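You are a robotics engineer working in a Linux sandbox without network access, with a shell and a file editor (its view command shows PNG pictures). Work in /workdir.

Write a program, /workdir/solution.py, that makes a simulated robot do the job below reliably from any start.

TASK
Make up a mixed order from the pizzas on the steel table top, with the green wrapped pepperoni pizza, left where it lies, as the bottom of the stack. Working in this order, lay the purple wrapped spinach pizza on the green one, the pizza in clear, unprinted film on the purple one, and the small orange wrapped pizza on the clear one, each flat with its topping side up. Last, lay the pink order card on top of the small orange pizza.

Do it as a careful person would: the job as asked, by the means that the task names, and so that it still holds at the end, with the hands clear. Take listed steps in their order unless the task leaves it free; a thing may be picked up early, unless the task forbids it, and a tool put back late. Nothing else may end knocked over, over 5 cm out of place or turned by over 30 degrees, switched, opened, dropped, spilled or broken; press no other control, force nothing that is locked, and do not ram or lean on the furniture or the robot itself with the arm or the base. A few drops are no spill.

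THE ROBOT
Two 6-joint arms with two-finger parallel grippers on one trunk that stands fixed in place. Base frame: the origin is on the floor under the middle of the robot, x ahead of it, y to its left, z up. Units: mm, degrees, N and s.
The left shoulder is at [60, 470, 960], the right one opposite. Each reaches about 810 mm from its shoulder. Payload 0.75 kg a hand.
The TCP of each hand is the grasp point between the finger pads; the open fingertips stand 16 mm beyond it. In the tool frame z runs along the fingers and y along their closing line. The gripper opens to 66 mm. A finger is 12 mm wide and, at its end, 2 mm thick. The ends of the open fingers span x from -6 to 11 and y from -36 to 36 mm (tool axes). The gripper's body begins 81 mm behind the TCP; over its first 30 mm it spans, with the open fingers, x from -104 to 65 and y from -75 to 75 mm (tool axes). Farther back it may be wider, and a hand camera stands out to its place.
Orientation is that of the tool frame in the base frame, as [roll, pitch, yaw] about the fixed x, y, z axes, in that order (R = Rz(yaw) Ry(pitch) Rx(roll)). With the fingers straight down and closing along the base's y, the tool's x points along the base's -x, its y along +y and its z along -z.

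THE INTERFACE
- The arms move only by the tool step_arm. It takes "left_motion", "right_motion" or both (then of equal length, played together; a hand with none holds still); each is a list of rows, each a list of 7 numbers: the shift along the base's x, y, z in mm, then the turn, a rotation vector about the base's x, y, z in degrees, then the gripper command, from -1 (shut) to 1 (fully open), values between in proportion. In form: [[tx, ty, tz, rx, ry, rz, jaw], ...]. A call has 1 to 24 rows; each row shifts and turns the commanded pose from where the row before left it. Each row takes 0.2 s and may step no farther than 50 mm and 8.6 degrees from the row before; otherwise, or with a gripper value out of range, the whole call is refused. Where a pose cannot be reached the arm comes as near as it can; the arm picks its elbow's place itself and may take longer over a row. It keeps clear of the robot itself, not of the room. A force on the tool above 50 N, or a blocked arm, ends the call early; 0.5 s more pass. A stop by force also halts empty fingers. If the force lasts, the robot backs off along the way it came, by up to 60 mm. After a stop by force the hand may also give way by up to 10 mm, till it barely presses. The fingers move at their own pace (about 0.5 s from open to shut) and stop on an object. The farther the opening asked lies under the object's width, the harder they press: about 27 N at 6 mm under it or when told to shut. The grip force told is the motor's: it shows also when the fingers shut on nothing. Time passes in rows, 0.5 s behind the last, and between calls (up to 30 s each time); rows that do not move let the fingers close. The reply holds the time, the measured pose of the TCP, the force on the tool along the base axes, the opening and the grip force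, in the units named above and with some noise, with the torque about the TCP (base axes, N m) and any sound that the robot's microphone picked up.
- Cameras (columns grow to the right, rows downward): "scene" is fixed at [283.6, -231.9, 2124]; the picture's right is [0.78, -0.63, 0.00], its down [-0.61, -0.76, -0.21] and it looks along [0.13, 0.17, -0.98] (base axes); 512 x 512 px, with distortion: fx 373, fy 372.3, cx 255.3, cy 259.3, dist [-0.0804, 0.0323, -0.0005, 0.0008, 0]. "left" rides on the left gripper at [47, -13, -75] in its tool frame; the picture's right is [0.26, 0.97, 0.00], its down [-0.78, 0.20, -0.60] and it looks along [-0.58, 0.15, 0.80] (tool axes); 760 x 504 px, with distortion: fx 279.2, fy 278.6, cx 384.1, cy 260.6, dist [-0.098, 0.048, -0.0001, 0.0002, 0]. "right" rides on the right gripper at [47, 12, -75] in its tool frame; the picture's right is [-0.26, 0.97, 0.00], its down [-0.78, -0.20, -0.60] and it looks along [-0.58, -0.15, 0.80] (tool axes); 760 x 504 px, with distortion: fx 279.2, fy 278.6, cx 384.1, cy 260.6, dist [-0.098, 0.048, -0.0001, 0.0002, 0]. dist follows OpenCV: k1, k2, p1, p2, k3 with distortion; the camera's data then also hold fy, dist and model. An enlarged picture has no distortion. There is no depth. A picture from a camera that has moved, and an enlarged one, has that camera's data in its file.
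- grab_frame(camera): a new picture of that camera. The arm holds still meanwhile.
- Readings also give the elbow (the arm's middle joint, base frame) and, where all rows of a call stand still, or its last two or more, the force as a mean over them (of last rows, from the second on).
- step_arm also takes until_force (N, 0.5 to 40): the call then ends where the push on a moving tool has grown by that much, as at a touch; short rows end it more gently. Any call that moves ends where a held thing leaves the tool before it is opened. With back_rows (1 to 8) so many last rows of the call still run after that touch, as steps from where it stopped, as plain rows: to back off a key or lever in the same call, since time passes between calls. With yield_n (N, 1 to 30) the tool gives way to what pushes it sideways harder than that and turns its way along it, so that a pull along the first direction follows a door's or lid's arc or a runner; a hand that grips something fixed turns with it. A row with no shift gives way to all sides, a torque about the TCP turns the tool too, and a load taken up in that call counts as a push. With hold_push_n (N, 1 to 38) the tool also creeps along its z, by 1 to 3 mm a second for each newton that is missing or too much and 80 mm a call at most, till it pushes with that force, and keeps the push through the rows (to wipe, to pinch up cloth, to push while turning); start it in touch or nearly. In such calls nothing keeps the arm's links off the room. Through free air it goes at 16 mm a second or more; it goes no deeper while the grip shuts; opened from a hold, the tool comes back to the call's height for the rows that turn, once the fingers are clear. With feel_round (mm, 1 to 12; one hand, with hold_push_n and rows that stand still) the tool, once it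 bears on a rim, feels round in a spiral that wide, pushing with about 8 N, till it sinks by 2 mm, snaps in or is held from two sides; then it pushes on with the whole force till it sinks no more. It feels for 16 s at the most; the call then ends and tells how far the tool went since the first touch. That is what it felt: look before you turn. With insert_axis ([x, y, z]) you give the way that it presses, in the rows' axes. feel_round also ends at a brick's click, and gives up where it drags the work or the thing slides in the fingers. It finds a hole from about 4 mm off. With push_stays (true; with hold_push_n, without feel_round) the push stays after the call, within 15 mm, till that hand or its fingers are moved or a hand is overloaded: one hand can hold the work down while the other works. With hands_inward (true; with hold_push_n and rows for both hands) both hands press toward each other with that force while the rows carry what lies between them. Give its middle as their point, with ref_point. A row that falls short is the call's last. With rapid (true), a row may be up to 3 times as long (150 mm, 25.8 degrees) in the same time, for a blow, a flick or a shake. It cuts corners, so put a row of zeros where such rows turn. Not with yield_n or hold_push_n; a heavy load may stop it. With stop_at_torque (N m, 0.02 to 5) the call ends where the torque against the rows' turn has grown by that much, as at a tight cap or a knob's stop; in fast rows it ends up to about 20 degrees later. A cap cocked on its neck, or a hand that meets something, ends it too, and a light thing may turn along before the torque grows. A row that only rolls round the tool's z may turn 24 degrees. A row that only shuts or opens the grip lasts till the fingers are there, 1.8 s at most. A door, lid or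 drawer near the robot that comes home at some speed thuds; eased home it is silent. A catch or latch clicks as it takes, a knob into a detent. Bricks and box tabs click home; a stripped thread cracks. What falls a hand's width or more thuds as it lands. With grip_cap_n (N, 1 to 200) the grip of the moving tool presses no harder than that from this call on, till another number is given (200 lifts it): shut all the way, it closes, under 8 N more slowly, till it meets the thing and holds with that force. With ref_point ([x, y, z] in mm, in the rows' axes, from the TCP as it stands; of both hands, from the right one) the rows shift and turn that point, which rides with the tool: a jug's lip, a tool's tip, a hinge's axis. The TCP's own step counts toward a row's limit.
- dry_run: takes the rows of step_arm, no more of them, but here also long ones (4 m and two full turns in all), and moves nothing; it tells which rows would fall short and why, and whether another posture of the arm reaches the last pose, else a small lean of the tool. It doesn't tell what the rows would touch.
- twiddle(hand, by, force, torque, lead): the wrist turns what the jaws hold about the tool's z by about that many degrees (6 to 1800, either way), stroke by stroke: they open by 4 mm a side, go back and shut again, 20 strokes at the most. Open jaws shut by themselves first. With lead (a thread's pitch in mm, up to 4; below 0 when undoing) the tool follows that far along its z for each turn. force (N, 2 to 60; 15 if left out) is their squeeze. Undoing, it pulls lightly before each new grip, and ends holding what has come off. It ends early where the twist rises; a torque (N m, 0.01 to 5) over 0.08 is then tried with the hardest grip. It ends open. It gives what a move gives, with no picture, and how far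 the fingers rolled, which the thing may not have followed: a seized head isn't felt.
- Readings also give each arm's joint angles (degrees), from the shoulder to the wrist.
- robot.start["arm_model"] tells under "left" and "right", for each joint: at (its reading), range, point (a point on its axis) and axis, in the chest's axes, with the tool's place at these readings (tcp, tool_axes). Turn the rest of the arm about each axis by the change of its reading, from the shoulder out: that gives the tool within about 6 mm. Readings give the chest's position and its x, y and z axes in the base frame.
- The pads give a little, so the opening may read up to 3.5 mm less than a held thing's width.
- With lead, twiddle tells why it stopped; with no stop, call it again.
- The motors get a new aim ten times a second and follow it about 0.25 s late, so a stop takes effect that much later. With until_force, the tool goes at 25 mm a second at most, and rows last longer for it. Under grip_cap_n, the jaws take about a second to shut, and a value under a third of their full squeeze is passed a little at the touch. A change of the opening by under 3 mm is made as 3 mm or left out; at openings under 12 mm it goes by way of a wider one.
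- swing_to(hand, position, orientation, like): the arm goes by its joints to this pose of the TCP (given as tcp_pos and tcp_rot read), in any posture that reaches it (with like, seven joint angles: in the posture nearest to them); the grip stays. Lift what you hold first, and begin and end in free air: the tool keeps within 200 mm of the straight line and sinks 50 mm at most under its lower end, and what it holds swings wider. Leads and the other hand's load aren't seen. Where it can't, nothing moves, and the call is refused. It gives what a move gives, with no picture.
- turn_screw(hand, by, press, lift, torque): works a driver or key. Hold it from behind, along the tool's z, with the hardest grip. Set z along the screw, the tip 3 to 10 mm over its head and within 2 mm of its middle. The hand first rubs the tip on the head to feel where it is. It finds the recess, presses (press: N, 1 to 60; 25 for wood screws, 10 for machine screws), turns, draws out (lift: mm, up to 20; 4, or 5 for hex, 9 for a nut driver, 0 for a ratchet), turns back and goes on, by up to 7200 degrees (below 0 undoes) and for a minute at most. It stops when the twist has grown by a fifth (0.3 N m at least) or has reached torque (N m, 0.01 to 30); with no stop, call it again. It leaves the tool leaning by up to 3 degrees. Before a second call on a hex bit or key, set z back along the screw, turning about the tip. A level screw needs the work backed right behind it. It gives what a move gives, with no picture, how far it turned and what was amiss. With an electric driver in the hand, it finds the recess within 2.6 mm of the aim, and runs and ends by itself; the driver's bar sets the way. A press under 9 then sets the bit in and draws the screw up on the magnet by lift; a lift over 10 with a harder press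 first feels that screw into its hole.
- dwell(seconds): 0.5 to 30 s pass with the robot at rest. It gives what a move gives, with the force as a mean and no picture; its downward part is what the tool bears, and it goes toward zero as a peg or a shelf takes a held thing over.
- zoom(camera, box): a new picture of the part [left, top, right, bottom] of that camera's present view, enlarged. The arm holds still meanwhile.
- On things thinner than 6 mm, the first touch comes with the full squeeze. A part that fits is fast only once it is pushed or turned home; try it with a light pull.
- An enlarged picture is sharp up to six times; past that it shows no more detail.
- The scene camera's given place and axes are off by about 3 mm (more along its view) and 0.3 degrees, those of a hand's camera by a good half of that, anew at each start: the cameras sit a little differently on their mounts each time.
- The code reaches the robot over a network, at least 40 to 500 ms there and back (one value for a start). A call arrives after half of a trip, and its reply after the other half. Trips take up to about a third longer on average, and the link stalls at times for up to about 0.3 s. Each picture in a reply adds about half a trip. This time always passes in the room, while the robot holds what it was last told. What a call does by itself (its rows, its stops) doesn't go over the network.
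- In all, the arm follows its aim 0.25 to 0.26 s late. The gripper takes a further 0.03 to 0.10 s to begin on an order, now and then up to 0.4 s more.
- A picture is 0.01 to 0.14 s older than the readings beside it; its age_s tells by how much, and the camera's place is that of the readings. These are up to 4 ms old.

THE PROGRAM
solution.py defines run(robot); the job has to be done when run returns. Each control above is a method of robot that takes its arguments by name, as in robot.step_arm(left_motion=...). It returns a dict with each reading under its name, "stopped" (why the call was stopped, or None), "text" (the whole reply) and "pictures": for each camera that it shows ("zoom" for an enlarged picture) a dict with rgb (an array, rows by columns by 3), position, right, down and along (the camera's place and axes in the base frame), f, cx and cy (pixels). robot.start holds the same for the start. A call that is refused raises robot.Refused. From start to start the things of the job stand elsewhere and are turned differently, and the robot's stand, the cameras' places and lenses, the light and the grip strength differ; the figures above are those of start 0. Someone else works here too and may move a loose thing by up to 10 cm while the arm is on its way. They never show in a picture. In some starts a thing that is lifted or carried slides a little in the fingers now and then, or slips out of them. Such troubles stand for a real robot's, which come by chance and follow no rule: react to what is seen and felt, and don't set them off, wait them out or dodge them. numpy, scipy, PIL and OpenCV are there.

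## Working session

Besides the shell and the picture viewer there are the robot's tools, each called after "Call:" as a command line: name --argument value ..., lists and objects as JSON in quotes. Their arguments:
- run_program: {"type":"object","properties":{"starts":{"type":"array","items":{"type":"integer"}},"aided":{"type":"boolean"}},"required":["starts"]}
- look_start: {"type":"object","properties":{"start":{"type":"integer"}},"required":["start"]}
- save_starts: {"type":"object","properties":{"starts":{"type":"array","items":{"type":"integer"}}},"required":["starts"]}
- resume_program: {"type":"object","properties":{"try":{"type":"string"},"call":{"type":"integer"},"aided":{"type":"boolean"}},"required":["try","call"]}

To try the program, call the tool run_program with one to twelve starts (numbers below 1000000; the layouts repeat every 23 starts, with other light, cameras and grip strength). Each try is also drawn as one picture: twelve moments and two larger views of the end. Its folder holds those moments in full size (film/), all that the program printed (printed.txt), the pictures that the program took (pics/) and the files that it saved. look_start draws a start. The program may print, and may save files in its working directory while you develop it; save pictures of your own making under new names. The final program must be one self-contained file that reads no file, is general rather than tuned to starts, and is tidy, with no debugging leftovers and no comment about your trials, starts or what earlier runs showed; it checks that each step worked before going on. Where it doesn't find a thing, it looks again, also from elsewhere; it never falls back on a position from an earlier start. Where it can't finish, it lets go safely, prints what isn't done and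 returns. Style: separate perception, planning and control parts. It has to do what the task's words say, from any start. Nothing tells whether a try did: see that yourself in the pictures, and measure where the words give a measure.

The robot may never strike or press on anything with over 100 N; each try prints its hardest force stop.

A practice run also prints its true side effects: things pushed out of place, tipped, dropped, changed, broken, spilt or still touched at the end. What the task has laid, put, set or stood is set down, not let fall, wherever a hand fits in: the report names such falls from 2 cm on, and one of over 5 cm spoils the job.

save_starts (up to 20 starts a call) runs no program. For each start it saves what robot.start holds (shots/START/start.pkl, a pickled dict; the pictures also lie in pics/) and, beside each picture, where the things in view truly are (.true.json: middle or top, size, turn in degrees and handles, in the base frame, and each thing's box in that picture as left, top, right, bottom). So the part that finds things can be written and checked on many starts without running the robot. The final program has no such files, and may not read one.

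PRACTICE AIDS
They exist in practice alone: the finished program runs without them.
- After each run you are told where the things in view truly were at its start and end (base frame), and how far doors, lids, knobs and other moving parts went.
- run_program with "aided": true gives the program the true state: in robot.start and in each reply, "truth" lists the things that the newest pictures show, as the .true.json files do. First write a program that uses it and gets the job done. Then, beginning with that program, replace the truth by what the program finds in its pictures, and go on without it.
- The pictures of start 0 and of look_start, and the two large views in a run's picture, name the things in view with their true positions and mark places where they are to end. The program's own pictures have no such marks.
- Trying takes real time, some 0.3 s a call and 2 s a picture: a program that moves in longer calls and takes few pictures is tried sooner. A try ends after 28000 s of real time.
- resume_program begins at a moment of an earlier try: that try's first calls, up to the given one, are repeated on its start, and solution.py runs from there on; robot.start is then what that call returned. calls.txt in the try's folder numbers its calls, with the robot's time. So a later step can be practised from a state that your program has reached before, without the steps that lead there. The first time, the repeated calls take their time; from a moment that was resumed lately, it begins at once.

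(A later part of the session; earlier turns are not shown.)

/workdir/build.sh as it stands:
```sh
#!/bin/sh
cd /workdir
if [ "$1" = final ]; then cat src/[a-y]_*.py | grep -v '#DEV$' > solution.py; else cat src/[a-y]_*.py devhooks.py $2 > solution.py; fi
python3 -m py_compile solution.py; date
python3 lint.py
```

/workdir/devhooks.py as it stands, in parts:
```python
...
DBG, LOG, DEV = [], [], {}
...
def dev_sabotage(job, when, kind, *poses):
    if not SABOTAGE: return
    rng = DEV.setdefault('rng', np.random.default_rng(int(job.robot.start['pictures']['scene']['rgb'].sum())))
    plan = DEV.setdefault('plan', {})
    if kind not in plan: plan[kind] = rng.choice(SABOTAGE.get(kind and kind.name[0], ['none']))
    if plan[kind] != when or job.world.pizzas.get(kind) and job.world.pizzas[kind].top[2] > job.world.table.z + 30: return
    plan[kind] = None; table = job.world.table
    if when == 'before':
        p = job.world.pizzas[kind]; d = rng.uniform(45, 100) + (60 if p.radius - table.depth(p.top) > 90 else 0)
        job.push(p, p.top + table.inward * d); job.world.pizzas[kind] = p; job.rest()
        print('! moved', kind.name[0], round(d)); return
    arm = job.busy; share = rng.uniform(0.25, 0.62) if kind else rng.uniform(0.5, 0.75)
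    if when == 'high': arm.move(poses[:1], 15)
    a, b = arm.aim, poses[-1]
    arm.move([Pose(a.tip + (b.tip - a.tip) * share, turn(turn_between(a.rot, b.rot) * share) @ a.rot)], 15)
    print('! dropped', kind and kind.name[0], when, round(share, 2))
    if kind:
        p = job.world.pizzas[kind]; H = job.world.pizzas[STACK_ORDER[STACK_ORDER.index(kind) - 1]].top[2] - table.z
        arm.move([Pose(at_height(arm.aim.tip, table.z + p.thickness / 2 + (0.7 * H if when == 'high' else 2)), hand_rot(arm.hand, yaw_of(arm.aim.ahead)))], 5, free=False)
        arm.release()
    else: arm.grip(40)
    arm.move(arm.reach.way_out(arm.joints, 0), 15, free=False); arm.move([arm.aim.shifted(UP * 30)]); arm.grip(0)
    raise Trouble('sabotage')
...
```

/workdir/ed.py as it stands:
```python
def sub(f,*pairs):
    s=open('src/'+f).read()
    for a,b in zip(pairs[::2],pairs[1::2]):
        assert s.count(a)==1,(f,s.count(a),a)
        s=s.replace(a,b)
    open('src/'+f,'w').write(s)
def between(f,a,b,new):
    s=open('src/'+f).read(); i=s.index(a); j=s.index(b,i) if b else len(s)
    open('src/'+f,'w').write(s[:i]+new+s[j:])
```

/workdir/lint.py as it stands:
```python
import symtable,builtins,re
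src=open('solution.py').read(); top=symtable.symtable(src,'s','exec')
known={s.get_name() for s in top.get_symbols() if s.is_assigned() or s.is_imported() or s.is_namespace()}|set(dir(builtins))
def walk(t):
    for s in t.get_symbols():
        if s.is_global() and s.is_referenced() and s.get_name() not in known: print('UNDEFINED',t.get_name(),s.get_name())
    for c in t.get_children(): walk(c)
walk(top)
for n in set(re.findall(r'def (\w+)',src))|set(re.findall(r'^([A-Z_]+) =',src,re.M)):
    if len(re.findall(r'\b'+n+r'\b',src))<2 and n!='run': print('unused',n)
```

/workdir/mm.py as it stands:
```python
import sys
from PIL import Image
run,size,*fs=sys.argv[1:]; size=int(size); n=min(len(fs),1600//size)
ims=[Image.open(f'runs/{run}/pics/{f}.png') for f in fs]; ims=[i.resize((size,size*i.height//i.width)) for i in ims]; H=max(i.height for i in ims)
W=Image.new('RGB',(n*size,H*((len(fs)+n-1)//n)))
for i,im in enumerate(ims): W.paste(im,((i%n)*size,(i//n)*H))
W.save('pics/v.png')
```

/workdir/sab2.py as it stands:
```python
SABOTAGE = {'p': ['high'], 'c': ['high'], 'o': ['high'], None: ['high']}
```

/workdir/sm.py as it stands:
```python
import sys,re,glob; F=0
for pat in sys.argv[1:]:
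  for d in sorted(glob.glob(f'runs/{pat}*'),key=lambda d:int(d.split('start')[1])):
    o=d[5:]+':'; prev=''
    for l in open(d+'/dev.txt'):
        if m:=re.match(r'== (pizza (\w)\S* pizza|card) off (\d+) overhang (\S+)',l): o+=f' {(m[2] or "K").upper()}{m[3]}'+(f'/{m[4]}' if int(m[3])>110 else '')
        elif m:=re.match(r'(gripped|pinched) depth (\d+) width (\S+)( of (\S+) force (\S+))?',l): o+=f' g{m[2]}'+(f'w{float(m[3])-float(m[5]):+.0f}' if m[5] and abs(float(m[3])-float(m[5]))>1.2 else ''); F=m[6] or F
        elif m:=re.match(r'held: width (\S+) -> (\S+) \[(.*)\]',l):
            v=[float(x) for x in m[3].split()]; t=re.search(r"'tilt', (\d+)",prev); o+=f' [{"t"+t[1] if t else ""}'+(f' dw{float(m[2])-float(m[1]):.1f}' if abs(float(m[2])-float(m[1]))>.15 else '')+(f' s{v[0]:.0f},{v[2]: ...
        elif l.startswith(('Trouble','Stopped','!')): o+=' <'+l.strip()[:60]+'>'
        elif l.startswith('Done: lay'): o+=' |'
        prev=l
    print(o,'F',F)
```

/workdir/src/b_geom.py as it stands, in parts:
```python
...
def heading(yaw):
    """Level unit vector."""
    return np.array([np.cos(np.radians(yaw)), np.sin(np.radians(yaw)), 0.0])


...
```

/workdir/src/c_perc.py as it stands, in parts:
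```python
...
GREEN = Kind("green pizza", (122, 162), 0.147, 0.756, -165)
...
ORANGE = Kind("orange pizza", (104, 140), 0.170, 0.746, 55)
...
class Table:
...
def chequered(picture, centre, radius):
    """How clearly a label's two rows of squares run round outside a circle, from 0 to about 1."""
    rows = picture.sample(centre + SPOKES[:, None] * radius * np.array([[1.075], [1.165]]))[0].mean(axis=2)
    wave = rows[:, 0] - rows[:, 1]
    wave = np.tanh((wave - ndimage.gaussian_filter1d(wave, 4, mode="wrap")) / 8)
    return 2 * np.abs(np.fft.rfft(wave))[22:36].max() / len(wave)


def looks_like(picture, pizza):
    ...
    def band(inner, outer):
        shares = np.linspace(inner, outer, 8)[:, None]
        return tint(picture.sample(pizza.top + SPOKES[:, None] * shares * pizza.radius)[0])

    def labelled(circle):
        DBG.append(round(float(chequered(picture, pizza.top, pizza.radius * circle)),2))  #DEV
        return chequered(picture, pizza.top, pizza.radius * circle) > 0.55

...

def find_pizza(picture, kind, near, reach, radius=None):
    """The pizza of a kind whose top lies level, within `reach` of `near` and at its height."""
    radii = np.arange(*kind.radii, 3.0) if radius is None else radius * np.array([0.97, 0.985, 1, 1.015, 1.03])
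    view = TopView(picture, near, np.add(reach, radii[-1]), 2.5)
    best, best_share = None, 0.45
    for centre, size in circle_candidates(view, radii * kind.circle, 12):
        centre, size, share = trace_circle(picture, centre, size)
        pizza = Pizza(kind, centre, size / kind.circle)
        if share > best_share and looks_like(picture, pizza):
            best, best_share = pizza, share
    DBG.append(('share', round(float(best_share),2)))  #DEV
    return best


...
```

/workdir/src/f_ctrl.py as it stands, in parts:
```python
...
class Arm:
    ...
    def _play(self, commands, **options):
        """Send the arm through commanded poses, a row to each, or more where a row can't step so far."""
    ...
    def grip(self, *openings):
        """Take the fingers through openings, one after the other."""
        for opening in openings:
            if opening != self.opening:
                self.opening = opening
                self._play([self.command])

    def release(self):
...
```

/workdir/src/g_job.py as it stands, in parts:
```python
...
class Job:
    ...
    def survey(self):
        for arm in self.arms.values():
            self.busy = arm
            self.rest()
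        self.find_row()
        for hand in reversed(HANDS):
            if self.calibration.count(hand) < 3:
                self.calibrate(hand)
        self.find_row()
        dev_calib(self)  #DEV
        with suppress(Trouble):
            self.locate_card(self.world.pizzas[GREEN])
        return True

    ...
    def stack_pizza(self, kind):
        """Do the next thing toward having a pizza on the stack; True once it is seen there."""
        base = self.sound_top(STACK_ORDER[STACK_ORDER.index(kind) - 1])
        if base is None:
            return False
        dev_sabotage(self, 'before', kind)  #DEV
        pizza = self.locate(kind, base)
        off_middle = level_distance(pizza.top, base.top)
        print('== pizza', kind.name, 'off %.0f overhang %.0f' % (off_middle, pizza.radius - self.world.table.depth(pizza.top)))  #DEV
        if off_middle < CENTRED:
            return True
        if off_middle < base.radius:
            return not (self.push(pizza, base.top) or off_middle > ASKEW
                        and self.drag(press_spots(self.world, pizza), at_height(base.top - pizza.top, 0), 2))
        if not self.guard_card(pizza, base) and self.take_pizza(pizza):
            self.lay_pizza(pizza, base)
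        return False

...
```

```bash
cd /workdir && python3 sm.py 017 | sed 's/<Trouble: sabotage>//g'
```

```text
017_start54: P305/57 g54 P309/72 g66 [t3] <! dropped p high 0.39>  P200/94 g66 [t3] [t3] P70 P1 | C606/104 g64 [t3] [t3] <! dropped c high 0.5>  C183/114 <Trouble: the left arm stopped: stopped in row 1 (left hand):> C795/178 C11 | O295/44 g41 O295/61 g57 [] <! dropped o high 0.6>  C173/106 C22 C22 C172/106 g64w+6 [ dw-1.7 s17,-4] [ dw-1.7 s25,48] C51 C55 C25 <Trouble: the clear-wrapped pizza isn't to be seen> C31 C25 O17 O19 <Stopped, as too many attempts. Not done: lay the orange pizz> F 30.6
017_start62: P276/51 g48 P277/66 g60 [t4] <! dropped p high 0.42>  P173/85 g60 [t3 dw-0.3] [t3 dw-0.3] P64 P1 | C612/46 g43 C611/63 g58 [t3] [t3] <! dropped c high 0.42>  C190/83 g58w+1 [t2 dw-1.8 s-3,1] [t2 dw-1.8] C67 C2 | O297/46 g43 O299/57 g52 [t3] <! dropped o high 0.55> <Trouble: the right arm stopped: right hand out of reach, app> <Trouble: the orange pizza isn't to be seen> <Trouble: the orange pizza isn't to be seen> <Trouble: the orange pizza isn't to be seen> <Stopped, as the orange pizza isn't to be seen. Not done: lay> F 32.9
017_start69: P305/59 g56 P308/72 g66 [t2] <! dropped p high 0.4>  P198/93 g66 [t2 dw-1.1] [t3 dw-1.1] P74 P2 | C609/105 g65 [t2] [t3] <! dropped c high 0.28>  C256/109 g65w+1 [t1 dw-1.6] [t1 dw-1.6] C74 C1 | O296/45 g42 O301/64 g57 [t2] <! dropped o high 0.35>  <Trouble: the orange pizza isn't to be seen> <Trouble: the orange pizza isn't to be seen> <Trouble: the orange pizza isn't to be seen> <Stopped, as the orange pizza isn't to be seen. Not done: lay> F 32.5
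017_start99: P310/42 g39 P316/76 g68 [t2] <! dropped p high 0.62>  P147/104 P143/71 P143/71 P142/71 P142/71 P140/71 P140/71 P140/71 P139/71 P139/70 P138/70 P138/70 <Stopped, as too many attempts. Not done: lay the purple pizz> F 21.7
```

```bash
cd /workdir && grep -B3 -A6 "off 183" runs/017_start54/dev.txt | cut -c1-200; echo; grep -A8 "dropped o" runs/017_start62/dev.txt | cut -c1-150; echo;  grep -B2 -A12 "off 147" runs/017_start99/dev.txt | cut -c1-150; grep -A25 "dropped o" runs/017_start69/dev.txt | grep "^seen\|^trouble" | cut -c1-330; python3 mm.py 017_start69 400 $(ls runs/017_start69/pics | grep png | tail -1 | sed 's/.png//')
```

```text
seen nothing [0.88, ('share', 0.81), ('share', 0.45)]
seen clear-wrapped pizza [570.   25.9 900.6] R 145.0 (0.74,) ('err', [8.0, -2.1, -33.4], 142.0, 'tilt', 13)
seen clear-wrapped pizza [564.7  26.1 934.6] R 141.7 (0.74,) ('err', [2.7, -1.9, 0.6], 142.0, 'tilt', 13)
== pizza clear-wrapped pizza off 183 overhang 114
  269 l T [383.  23. 940.] err [-1.2  0.4 -0.5] q [ 76  42  91  81 -78  41] w 66.1 
seen clear-wrapped pizza [565.   25.7 934.7] R 140.7 (0.79,) ('err', [3.0, -2.3, 0.7], 142.0, 'tilt', 13)
  273 l F [487.  25. 940.] err [ 0.1 -2.5 -0.9] q [ 65  47  80  74 -68  37] w 66.1 
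Trouble: the left arm stopped: stopped in row 1 (left hand): the held thing left the tool; the commanded pose is now the measured one
trouble [488.1  21.4 939.2] [('wrapp', [623.0, -146.0, 927.0], 152.0, 0), ('wrapp', [625.0, -146.0, 905.0], -179.0, 0), ('clear', [563.0, 30.0, 942.0], 172.0, 4), ('small', [624.0, -446.0, 907.0], -17
h: 66.1

! dropped o high 0.55
  389 r F [ 537. -190.  955.] err [-2.8  2.9 13.1] q [ 43  26 118  38 -62  70] w 19.2 
Trouble: the right arm stopped: right hand out of reach, approached as far as the arm can
trouble [ 533.9 -187.4  967.4] [('wrapp', [648.0, -36.0, 938.0], 151.0, 0), ('wrapp', [649.0, -36.0, 919.0], 179.0, 0), ('clear', [646.0, -37.0, 955.0
: [42.7, 26.0, 0.0, 118.5, 38.1, -62.4, 70.6]
right_elbow: [196.1, -344.0, 1203.0]
right hand out of reach, approached as far as the arm can: row 1 (row 1: the arm can't take that pose from this posture; short by 0.0 mm and 3.0 degre
right joints allow a turn about the tool's z of: [100.0, -240.0]
chest position: [-0.1, 0.1, 959.9]

seen purple pizza [643.6  51.2 899. ] R 150.7 (0.6,) ('err', [-4.4, 0.2, -24.0], 150.0, 'tilt', 8)
seen purple pizza [646.8  54.5 921.1] R 150.3 (0.6,) ('err', [-1.2, 3.5, -1.9], 150.0, 'tilt', 8)
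== pizza purple pizza off 147 overhang 104
  158 l T [593. 214. 921.] err [-1.1 -1.5  1.1] q [ 14  31 108 -42 -47 118] w 0.0 
  166 l F [646.  57. 921.] err [ 2.   1.5 16. ] q [ 29  46  76 -34 -27 121] w 0.0 
  169 l T [593. 214. 921.] err [-1.4 -1.3  1.4] q [ 14  31 108 -43 -47 119] w 0.0 
seen purple pizza [679.8  57.1 921.1] R 149.9 (0.72,) ('err', [-3.2, -0.9, -1.9], 150.0, 'tilt', 8)
== pizza purple pizza off 143 overhang 71
  172 l T [ 592.  213. 1088.] err [0.4 0.3 1.6] q [ 14  13 100 -69 -33 153] w 0.0 
  175 l s [ 667.  225. 1090.] err [  0.1   0.5 -10.8] q [ 10  38  44  45  63 -55] w 0.0 
  178 l T [663. 225. 921.] err [-0.1  0.4  3.8] q [  9  41  68  62  47 -83] w 0.0 
  186 l F [679.  65. 921.] err [ 3.9  1.4 17.6] q [ 24  59  31  42  46 -51] w 0.0 
  189 l T [663. 225. 921.] err [ 0.  -1.   0.9] q [ 10  41  68  63  46 -84] w 0.0 
seen purple pizza [679.8  57.  921.1] R 150.1 (0.71,) ('err', [-3.2, 0.0, -1.9], 150.0, 'tilt', 8)
== pizza purple pizza off 143 overhang 71
trouble [ 368.4 -316.6  978.8] [('wrapp', [579.0, -106.0, 929.0], 148.0, 0), ('wrapp', [580.0, -104.0, 907.0], 177.0, 0), ('clear', [578.0, -107.0, 948.0], 156.0, 0), ('small', [526.0, -347.0, 938.0], 163.0, 15), ('order', [484.0, -559.0, 898.0], -92.0, 0), ('piece', [604.0, -687.0, 907.0], None, None)]
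seen clear-wrapped pizza [ 574.1 -104.4  947.3] R 143.1 (0.71,) ('err', [-3.9, 2.6, -0.7], 143.5, 'tilt', 0)
seen nothing [('share', 0.71), 0.49, ('share', 0.45)]
```

View /workdir/pics/v.png

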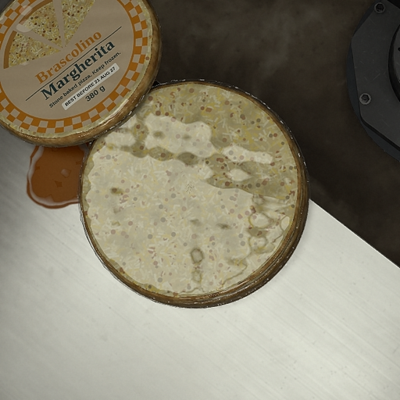

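```bash
cd /workdir && python3 - <<'E'
from ed import *
sub('f_ctrl.py','''        """Take the fingers through openings, one after the other."""''','''        """Take the fingers through openings; a stop on the way doesn't leave them half shut."""''',
'''                self._play([self.command])
''','''                with suppress(Trouble):
                    self._play([self.command])
''')
between('c_perc.py','    def labelled(circle):','def find_pizza(','''    def pattern(circle):
        DBG.append(round(float(chequered(picture, pizza.top, pizza.radius * circle)),2))  #DEV
        return chequered(picture, pizza.top, pizza.radius * circle)

    if pizza.kind.hue is None:
        yellow = np.median(band(0.2, 0.9)[..., 1]) - np.percentile(band(1.1, 1.4)[..., 1], 30)
        return yellow > 0.03 and max(pattern(GREEN.circle), pattern(pizza.kind.circle)) < 0.55
    contrast = band(0.765, 0.89).mean(axis=(0, 1)) - band(0.71, 0.735).mean(axis=(0, 1))
    return (contrast @ heading(pizza.kind.hue)[:2] > max(0.025, 0.8 * np.linalg.norm(contrast))
            and pattern(pizza.kind.circle) > 0.35)


''')
sub('g_job.py','''        if off_middle < base.radius:
            return not (self.push''','''        if off_middle < base.radius - 15:
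            return not (self.push''')
s=open('devhooks.py').read().replace('rng.uniform(0.25, 0.62) if kind','rng.uniform(0.25, 0.45 if kind is ORANGE else 0.62) if kind')
open('devhooks.py','w').write(s)
E
./build.sh dev sab2.py
```

```text
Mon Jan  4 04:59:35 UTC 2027
```

Call:
run_program --starts '[54,62,69,99]' --aided true

```text
start 54: the program ran to its end; ended at 514 s after 441 calls; force stops 0; side effects: none; picture: runs/018_start54/film.png
truly, at the start (base frame, mm): wrapped pizza middle [621.0, 159.0, 905.0], turned -179.0 degrees; wrapped pizza middle [625.0, -146.0, 905.0], turned -179.0 degrees; clear-wrapped pizza middle [566.0, 458.0, 903.0], turned -179.0 degrees; small wrapped pizza middle [624.0, -446.0, 907.0], turned -179.0 degrees; order card middle [573.0, -602.0, 896.0], turned -89.0 degrees
truly, at the end (base frame, mm): wrapped pizza middle [624.0, -143.0, 927.0], turned 154.0 degrees; wrapped pizza middle [625.0, -146.0, 905.0], turned -179.0 degrees; clear-wrapped pizza middle [627.0, -135.0, 945.0], turned 157.0 degrees; small wrapped pizza middle [623.0, -137.0, 964.0], turned -154.0 degrees; order card middle [631.0, -136.0, 976.0], turned -172.0 degrees; piece of crust middle [685.0, -727.0, 905.0]; scrap tub middle [685.0, -760.0, 935.0], turned -89.0 degrees
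! dropped p high 0.39
Trouble: sabotage
! dropped c high 0.5
Trouble: sabotage
! dropped o high 0.44
Trouble: sabotage
! dropped None high 0.63
Trouble: sabotage

start 62: the program ran to its end; ended at 574 s after 464 calls; force stops 0; side effects: none; picture: runs/018_start62/film.png
truly, at the start (base frame, mm): wrapped pizza middle [657.0, 239.0, 919.0], turned 179.0 degrees; wrapped pizza middle [649.0, -36.0, 919.0], turned 179.0 degrees; clear-wrapped pizza middle [665.0, 575.0, 916.0], turned 93.0 degrees; small wrapped pizza middle [633.0, -333.0, 920.0], turned 179.0 degrees; order card middle [590.0, -495.0, 911.0], turned -91.0 degrees
truly, at the end (base frame, mm): wrapped pizza middle [650.0, -36.0, 938.0], turned 151.0 degrees; wrapped pizza middle [649.0, -36.0, 919.0], turned 179.0 degrees; clear-wrapped pizza middle [647.0, -36.0, 955.0], turned 65.0 degrees; small wrapped pizza middle [647.0, -38.0, 972.0], turned -174.0 degrees; order card middle [654.0, -35.0, 983.0], turned -70.0 degrees; piece of crust middle [698.0, -623.0, 919.0]; scrap tub middle [697.0, -657.0, 949.0], turned -91.0 degrees; piece of crust middle [697.0, -690.0, 918.0]
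! dropped p high 0.42
Trouble: sabotage
! dropped c high 0.42
Trouble: sabotage
! dropped o high 0.41
Trouble: sabotage
! dropped None high 0.5
Trouble: sabotage

start 69: the program ran to its end; ended at 538 s after 467 calls; force stops 0; side effects: order card on the floor; order card was dropped, not set down; order card was let fall 89 cm into its place; picture: runs/018_start69/film.png
truly, at the start (base frame, mm): wrapped pizza middle [595.0, 200.0, 907.0], turned 177.0 degrees; wrapped pizza middle [580.0, -104.0, 907.0], turned 177.0 degrees; clear-wrapped pizza middle [559.0, 502.0, 905.0], turned 177.0 degrees; small wrapped pizza middle [560.0, -404.0, 909.0], turned 177.0 degrees; order card middle [500.0, -556.0, 898.0], turned -93.0 degrees
truly, at the end (base frame, mm): wrapped pizza middle [577.0, -105.0, 929.0], turned 148.0 degrees; wrapped pizza middle [580.0, -104.0, 907.0], turned 177.0 degrees; clear-wrapped pizza middle [575.0, -104.0, 948.0], turned 153.0 degrees; small wrapped pizza middle [576.0, -105.0, 967.0], turned -170.0 degrees; piece of crust middle [604.0, -687.0, 907.0]; scrap tub middle [602.0, -721.0, 937.0], turned -93.0 degrees; piece of crust middle [601.0, -754.0, 906.0]
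! dropped p high 0.4
Trouble: sabotage
! dropped c high 0.28
Trouble: sabotage
! dropped o high 0.3
Trouble: sabotage
! dropped None high 0.57
Trouble: sabotage
Trouble: the fingers shut beside the card
Trouble: the card isn't to be seen
Trouble: the card isn't to be seen
Stopped, as the card isn't to be seen. Not done: lay the order card on the orange pizza.

start 99: the program ran to its end; ended at 421 s after 405 calls; force stops 0; side effects: none; picture: runs/018_start99/film.png
truly, at the start (base frame, mm): wrapped pizza middle [716.0, 224.0, 902.0], turned 179.0 degrees; wrapped pizza middle [697.0, -85.0, 902.0], turned 179.0 degrees; clear-wrapped pizza middle [652.0, 526.0, 899.0], turned 179.0 degrees; small wrapped pizza middle [677.0, -380.0, 903.0], turned 179.0 degrees; order card middle [621.0, -534.0, 893.0], turned -91.0 degrees
truly, at the end (base frame, mm): wrapped pizza middle [696.0, -81.0, 924.0], turned 147.0 degrees; wrapped pizza middle [697.0, -85.0, 902.0], turned 179.0 degrees; clear-wrapped pizza middle [689.0, -81.0, 944.0], turned 146.0 degrees; small wrapped pizza middle [689.0, -80.0, 963.0], turned -153.0 degrees; order card middle [699.0, -79.0, 975.0], turned -111.0 degrees; piece of crust middle [728.0, -662.0, 901.0]; scrap tub middle [727.0, -696.0, 931.0], turned -91.0 degrees
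! dropped p high 0.62
Trouble: sabotage
! dropped c high 0.34
Trouble: sabotage
! dropped o high 0.35
Trouble: sabotage
! dropped None high 0.61
Trouble: sabotage
```

```bash
cd /workdir && python3 sm.py 018 | sed 's/<Trouble: sabotage>//g'
```

```text
018_start54: P305/57 g54 P307/70 g65 [t3] <! dropped p high 0.39>  P198/90 g65 [t3] [t3] P70 P2 | C604/104 g64 [t3] [t3] <! dropped c high 0.5>  C190/115 g64 [t3 dw-0.5] [t3 dw-0.5] C76 C4 | O305/44 g41 O307/63 g57 [t4] <! dropped o high 0.44>  O203/85 O179/88 g57w+2 [t3 dw-2.8 s-23,3] [t3 dw-2.8] O80 O1 | K465/9.9 g7 K464/22.4 g16 <! dropped None high 0.63>  K171/15.1 g8 K207/26.2 g16 K8 | F 30.1
018_start62: P275/51 g48 P278/64 g60 [t3] <! dropped p high 0.42>  P172/83 g60 [t3 dw-0.3] [t3 dw-0.3] P64 P1 | C611/46 g43 C609/64 g58 [t2] [t2] <! dropped c high 0.42>  C190/87 g58 [t2 dw-1.5 s-4,2] [t2 dw-1.5] C66 C1 | O298/46 g43 O298/56 g52 [t3] <! dropped o high 0.41>  O232/77 O207/70 g52w+3 [t2 dw-3.6 s-13,-2] [t2 dw-3.6] O78 O3 | K465/14.2 g11 K467/19.6 g16 <! dropped None high 0.5>  K236/-5.9 K239/21.2 g16 K8 | F 31.2
018_start69: P305/59 g56 P308/72 g66 [t2] <! dropped p high 0.4>  P197/92 g66 [t2 dw-0.6 s3,-0] [t2 dw-0.6] P71 P3 | C608/105 g65 [t2] [t2] <! dropped c high 0.28>  C252/111 g65w+2 [t2 dw-1.9] [t2 dw-1.9] C74 C2 | O299/45 g42 O301/64 g57 [t2] <! dropped o high 0.3>  O235/80 g57w+3 [t2 dw-3.0 s-11,1] [t1 dw-3.0] O82 O1 | K460/28.2 g16 <! dropped None high 0.57>  K219/25.1 g5 <Trouble: the fingers shut beside the card> <Trouble: the card isn't to be seen> <Trouble: the card isn't to be seen> <Stopped, as the card isn't to be seen. Not done: lay the ord> F 31.7
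018_start99: P310/42 g39 P314/75 g68 [t2 dw0.6] <! dropped p high 0.62>  P146/101 g68 [t2 s5,0] [t2] P73 P5 | C608/108 g66 [t1 dw0.2] [t4 dw1.3 s5,7] <! dropped c high 0.34>  C234/103 g66w+2 [t2 dw-1.5 s5,0] [t3 dw-1.3] C75 C7 | O299/48 g45 O301/63 g58 [t2] <! dropped o high 0.35>  O202/73 O212/75 g58w+4 [t4 dw-3.1 s-5,-1] [t4 dw-3.3] O84 O1 | K462/24.1 g16 <! dropped None high 0.61>  K227/37.3 g13 K9 | F 20.8
```

```bash
cd /workdir && cat build.sh && wc -l src/*.py && cat src/a_head.py src/b_geom.py
```

```text
#!/bin/sh
cd /workdir
if [ "$1" = final ]; then cat src/[a-y]_*.py | grep -v '#DEV$' > solution.py; else cat src/[a-y]_*.py devhooks.py $2 > solution.py; fi
python3 -m py_compile solution.py; date
python3 lint.py
   29 src/a_head.py
  164 src/b_geom.py
  335 src/c_perc.py
   76 src/d_calib.py
  344 src/e_plan.py
  171 src/f_ctrl.py
  460 src/g_job.py
 1579 total
"""Stack three pizzas on the green one and lay the order card on top.

Each pizza is clamped at the part of its rim that overhangs the table, laid on the stack with
the lower finger just clear of it, and pushed to the middle.  The card is taken by its faces at
the table's edge.  Units are mm and degrees, in the base frame.

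Parts: geometry and arm model, perception, calibration, planning, control, the job.
"""
from contextlib import suppress
from copy import copy
from dataclasses import dataclass, replace

import cv2
import numpy as np
from scipy import ndimage, signal, stats
from scipy.optimize import least_squares
from scipy.spatial.transform import Rotation

HANDS = ("left", "right")
SIDE = {"left": 1.0, "right": -1.0}
UP = np.array([0.0, 0.0, 1.0])
TIP = 16.0                  # the fingertips stand this far beyond the TCP
FULL_OPENING = 66.0


class Trouble(Exception):
    """A step did not work; the message says what was seen or felt."""


# ------------------------------------------------------------------ geometry and arm model

def turn(rotvec):
    """Rotation matrix of a rotation vector."""
    return cv2.Rodrigues(np.radians(np.asarray(rotvec, float)))[0]


def turn_between(rot_from, rot_to):
    """Rotation vector, about the base axes, from one orientation to another."""
    return Rotation.from_matrix(rot_to @ rot_from.T).as_rotvec(degrees=True)


def heading(yaw):
    """Level unit vector."""
    return np.array([np.cos(np.radians(yaw)), np.sin(np.radians(yaw)), 0.0])


def yaw_of(vector):
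    return float(np.degrees(np.arctan2(vector[1], vector[0])))


def level_distance(a, b):
    return float(np.hypot(a[0] - b[0], a[1] - b[1]))


def at_height(point, z):
    return np.array([point[0], point[1], z], float)


@dataclass
class Picture:
    """An image with the camera that took it; the columns of `axes` are right, down, along."""
    rgb: np.ndarray
    position: np.ndarray
    axes: np.ndarray
    matrix: np.ndarray
    dist: np.ndarray

    @classmethod
    def of(cls, data):
        axes = np.stack([data["right"], data["down"], data["along"]], axis=1)
        matrix = np.array([[data["f"], 0, data["cx"]], [0, data.get("fy", data["f"]), data["cy"]],
                           [0, 0, 1.0]])
        return cls(np.asarray(data["rgb"]), np.array(data["position"], float),
                   Rotation.from_matrix(axes).as_matrix(), matrix,
                   np.array(data.get("dist", np.zeros(5)), float))

    def moved(self, change):
        """The same picture with its camera shifted by change[:3] and turned by change[3:]."""
        return replace(self, position=self.position + change[:3], axes=turn(change[3:]) @ self.axes)

    def project(self, points):
        local = (points - self.position) @ self.axes
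        depth = np.maximum(local[..., 2], 1.0)
        x, y = local[..., 0] / depth, local[..., 1] / depth
        k1, k2, p1, p2, k3 = self.dist
        r2 = np.minimum(x * x + y * y, 9.0)
        gain = 1 + r2 * (k1 + r2 * (k2 + r2 * k3))
        u = x * gain + 2 * p1 * x * y + p2 * (r2 + 2 * x * x)
        v = y * gain + 2 * p2 * x * y + p1 * (r2 + 2 * y * y)
        return np.stack([u, v], axis=-1) * self.matrix.diagonal()[:2] + self.matrix[:2, 2]

    def rays(self, pixels):
        """Viewing directions of pixels, in the camera's axes."""
        flat = cv2.undistortPointsIter(np.asarray(pixels, float).reshape(-1, 1, 2), self.matrix,
                                       self.dist, None, None, (cv2.TERM_CRITERIA_COUNT, 30, 0))
        return np.c_[flat[:, 0], np.ones(len(flat))]

    def cast(self, rays, z):
        """Where rays, given in the camera's axes, meet the level plane at height z."""
        along = rays @ self.axes.T
        return self.position + along * ((z - self.position[2]) / along[..., 2])[..., None]

    def slide(self, point, z):
        """The point at height z that is seen in the same place as `point`."""
        return self.cast((point - self.position) @ self.axes, z)

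    def sample(self, points):
        """Colours at a 2-D array of points, and which of the points are in view."""
        pixels = self.project(points).astype(np.float32)
        colours = cv2.remap(self.rgb.astype(np.float32), pixels[..., 0], pixels[..., 1],
                            cv2.INTER_LINEAR, borderMode=cv2.BORDER_REPLICATE)
        return colours, np.all((pixels >= 0) & (pixels <= np.array(self.rgb.shape[1::-1]) - 1), axis=-1)


class TopView:
    """A picture redrawn on a level plane as seen from above; rows run along x, columns along y."""

    def __init__(self, picture, centre, reach, scale):
        half = np.round(np.broadcast_to(reach, 2) / scale).astype(int)
        self.scale = scale
        self.corner = np.asarray(centre, float) - np.r_[half * scale, 0]
        self.points = self.point(np.moveaxis(np.indices(2 * half + 1), 0, -1))
        self.rgb, self.valid = picture.sample(self.points)

    def point(self, cells):
        cells = np.asarray(cells, float)
        return self.corner + np.concatenate([cells * self.scale, cells[..., :1] * 0], axis=-1)

    def distance_from(self, point):
        return np.hypot(self.points[..., 0] - point[0], self.points[..., 1] - point[1])


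class Chain:
    """Kinematics of one arm over its six moving joints."""
    MOVING = [0, 1, 3, 4, 5, 6]

    def __init__(self, start, hand):
        model, chest = start["arm_model"][hand], np.array(start["chest position"])
        self.rest = np.array(model["at"])[self.MOVING]
        self.limits = np.array(model["range"])[self.MOVING]
        self.pivots = np.array(model["point"])[self.MOVING] + chest
        axes = np.array(model["axis"])[self.MOVING]
        self.axes = axes / np.linalg.norm(axes, axis=1, keepdims=True)
        self.tcp = np.array(model["tcp"]) + chest
        self.tool = Rotation.from_matrix(np.array(model["tool_axes"]).T).as_matrix()
        self.shoulder = self.pivots[1]

    def corrected(self, errors):
        """This chain with offsets of its joints, a shift and a tilt of its shoulder, and a shift of its tool."""
        offsets, shift, tilt, tool_shift = np.split(errors, [6, 9, 11])
        true, tilt = copy(self), turn(np.r_[tilt, 0])
        true.rest, true.shoulder = self.rest - offsets, self.shoulder + shift
        true.pivots, true.axes = true.shoulder + (self.pivots - self.shoulder) @ tilt.T, self.axes @ tilt.T
        true.tool = tilt @ self.tool
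        true.tcp = true.shoulder + tilt @ (self.tcp - self.shoulder) + true.tool @ tool_shift
        return true

    def frames(self, joints):
        """Pivots and axes of the joints, and the tool's position and orientation."""
        rot, shift, pivots, axes = np.eye(3), np.zeros(3), [], []
        for pivot, axis, angle in zip(self.pivots, self.axes, joints - self.rest):
            pivots.append(rot @ pivot + shift)
            axes.append(rot @ axis)
            rot = rot @ turn(axis * angle)
            shift = pivots[-1] - rot @ pivot
        return np.array(pivots), np.array(axes), rot @ self.tcp + shift, rot @ self.tool

    def forward(self, joints):
        return self.frames(joints)[2:]

    def inverse(self, position, rot, near):
        """Joint angles for a pose, in the posture of `near`; None if there are none."""
        joints = np.array(near, float)
        for _ in range(40):
            pivots, axes, tcp, tool = self.frames(joints)
            miss = np.r_[position - tcp, turn_between(tool, rot)]
            if np.abs(miss).max() < 0.01:
                return joints
            jacobian = np.r_[np.radians(np.cross(axes, tcp - pivots)).T, axes.T]
            step = np.linalg.lstsq(jacobian, miss, rcond=1e-4)[0]
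            joints += step * min(1.0, 20 / max(np.abs(step).max(), 1e-9))
        return None

    def leverage(self, joints, beyond=0.0):
        """Gravity's lever (m) on each joint: for the arm itself, and for a load beyond the TCP."""
        pivots, axes, tcp, tool = self.frames(joints)
        lever = np.cross(-UP, axes) / 1000
        own = 0.4 * lever @ (tcp - pivots[4])
        own[1] += lever[1] @ (pivots[2] + pivots[4] - 2 * pivots[1])
        own[2] += lever[2] @ (pivots[4] - pivots[2])
        return own, np.sum(lever * (tcp + tool[:, 2] * beyond - pivots), axis=1)
```

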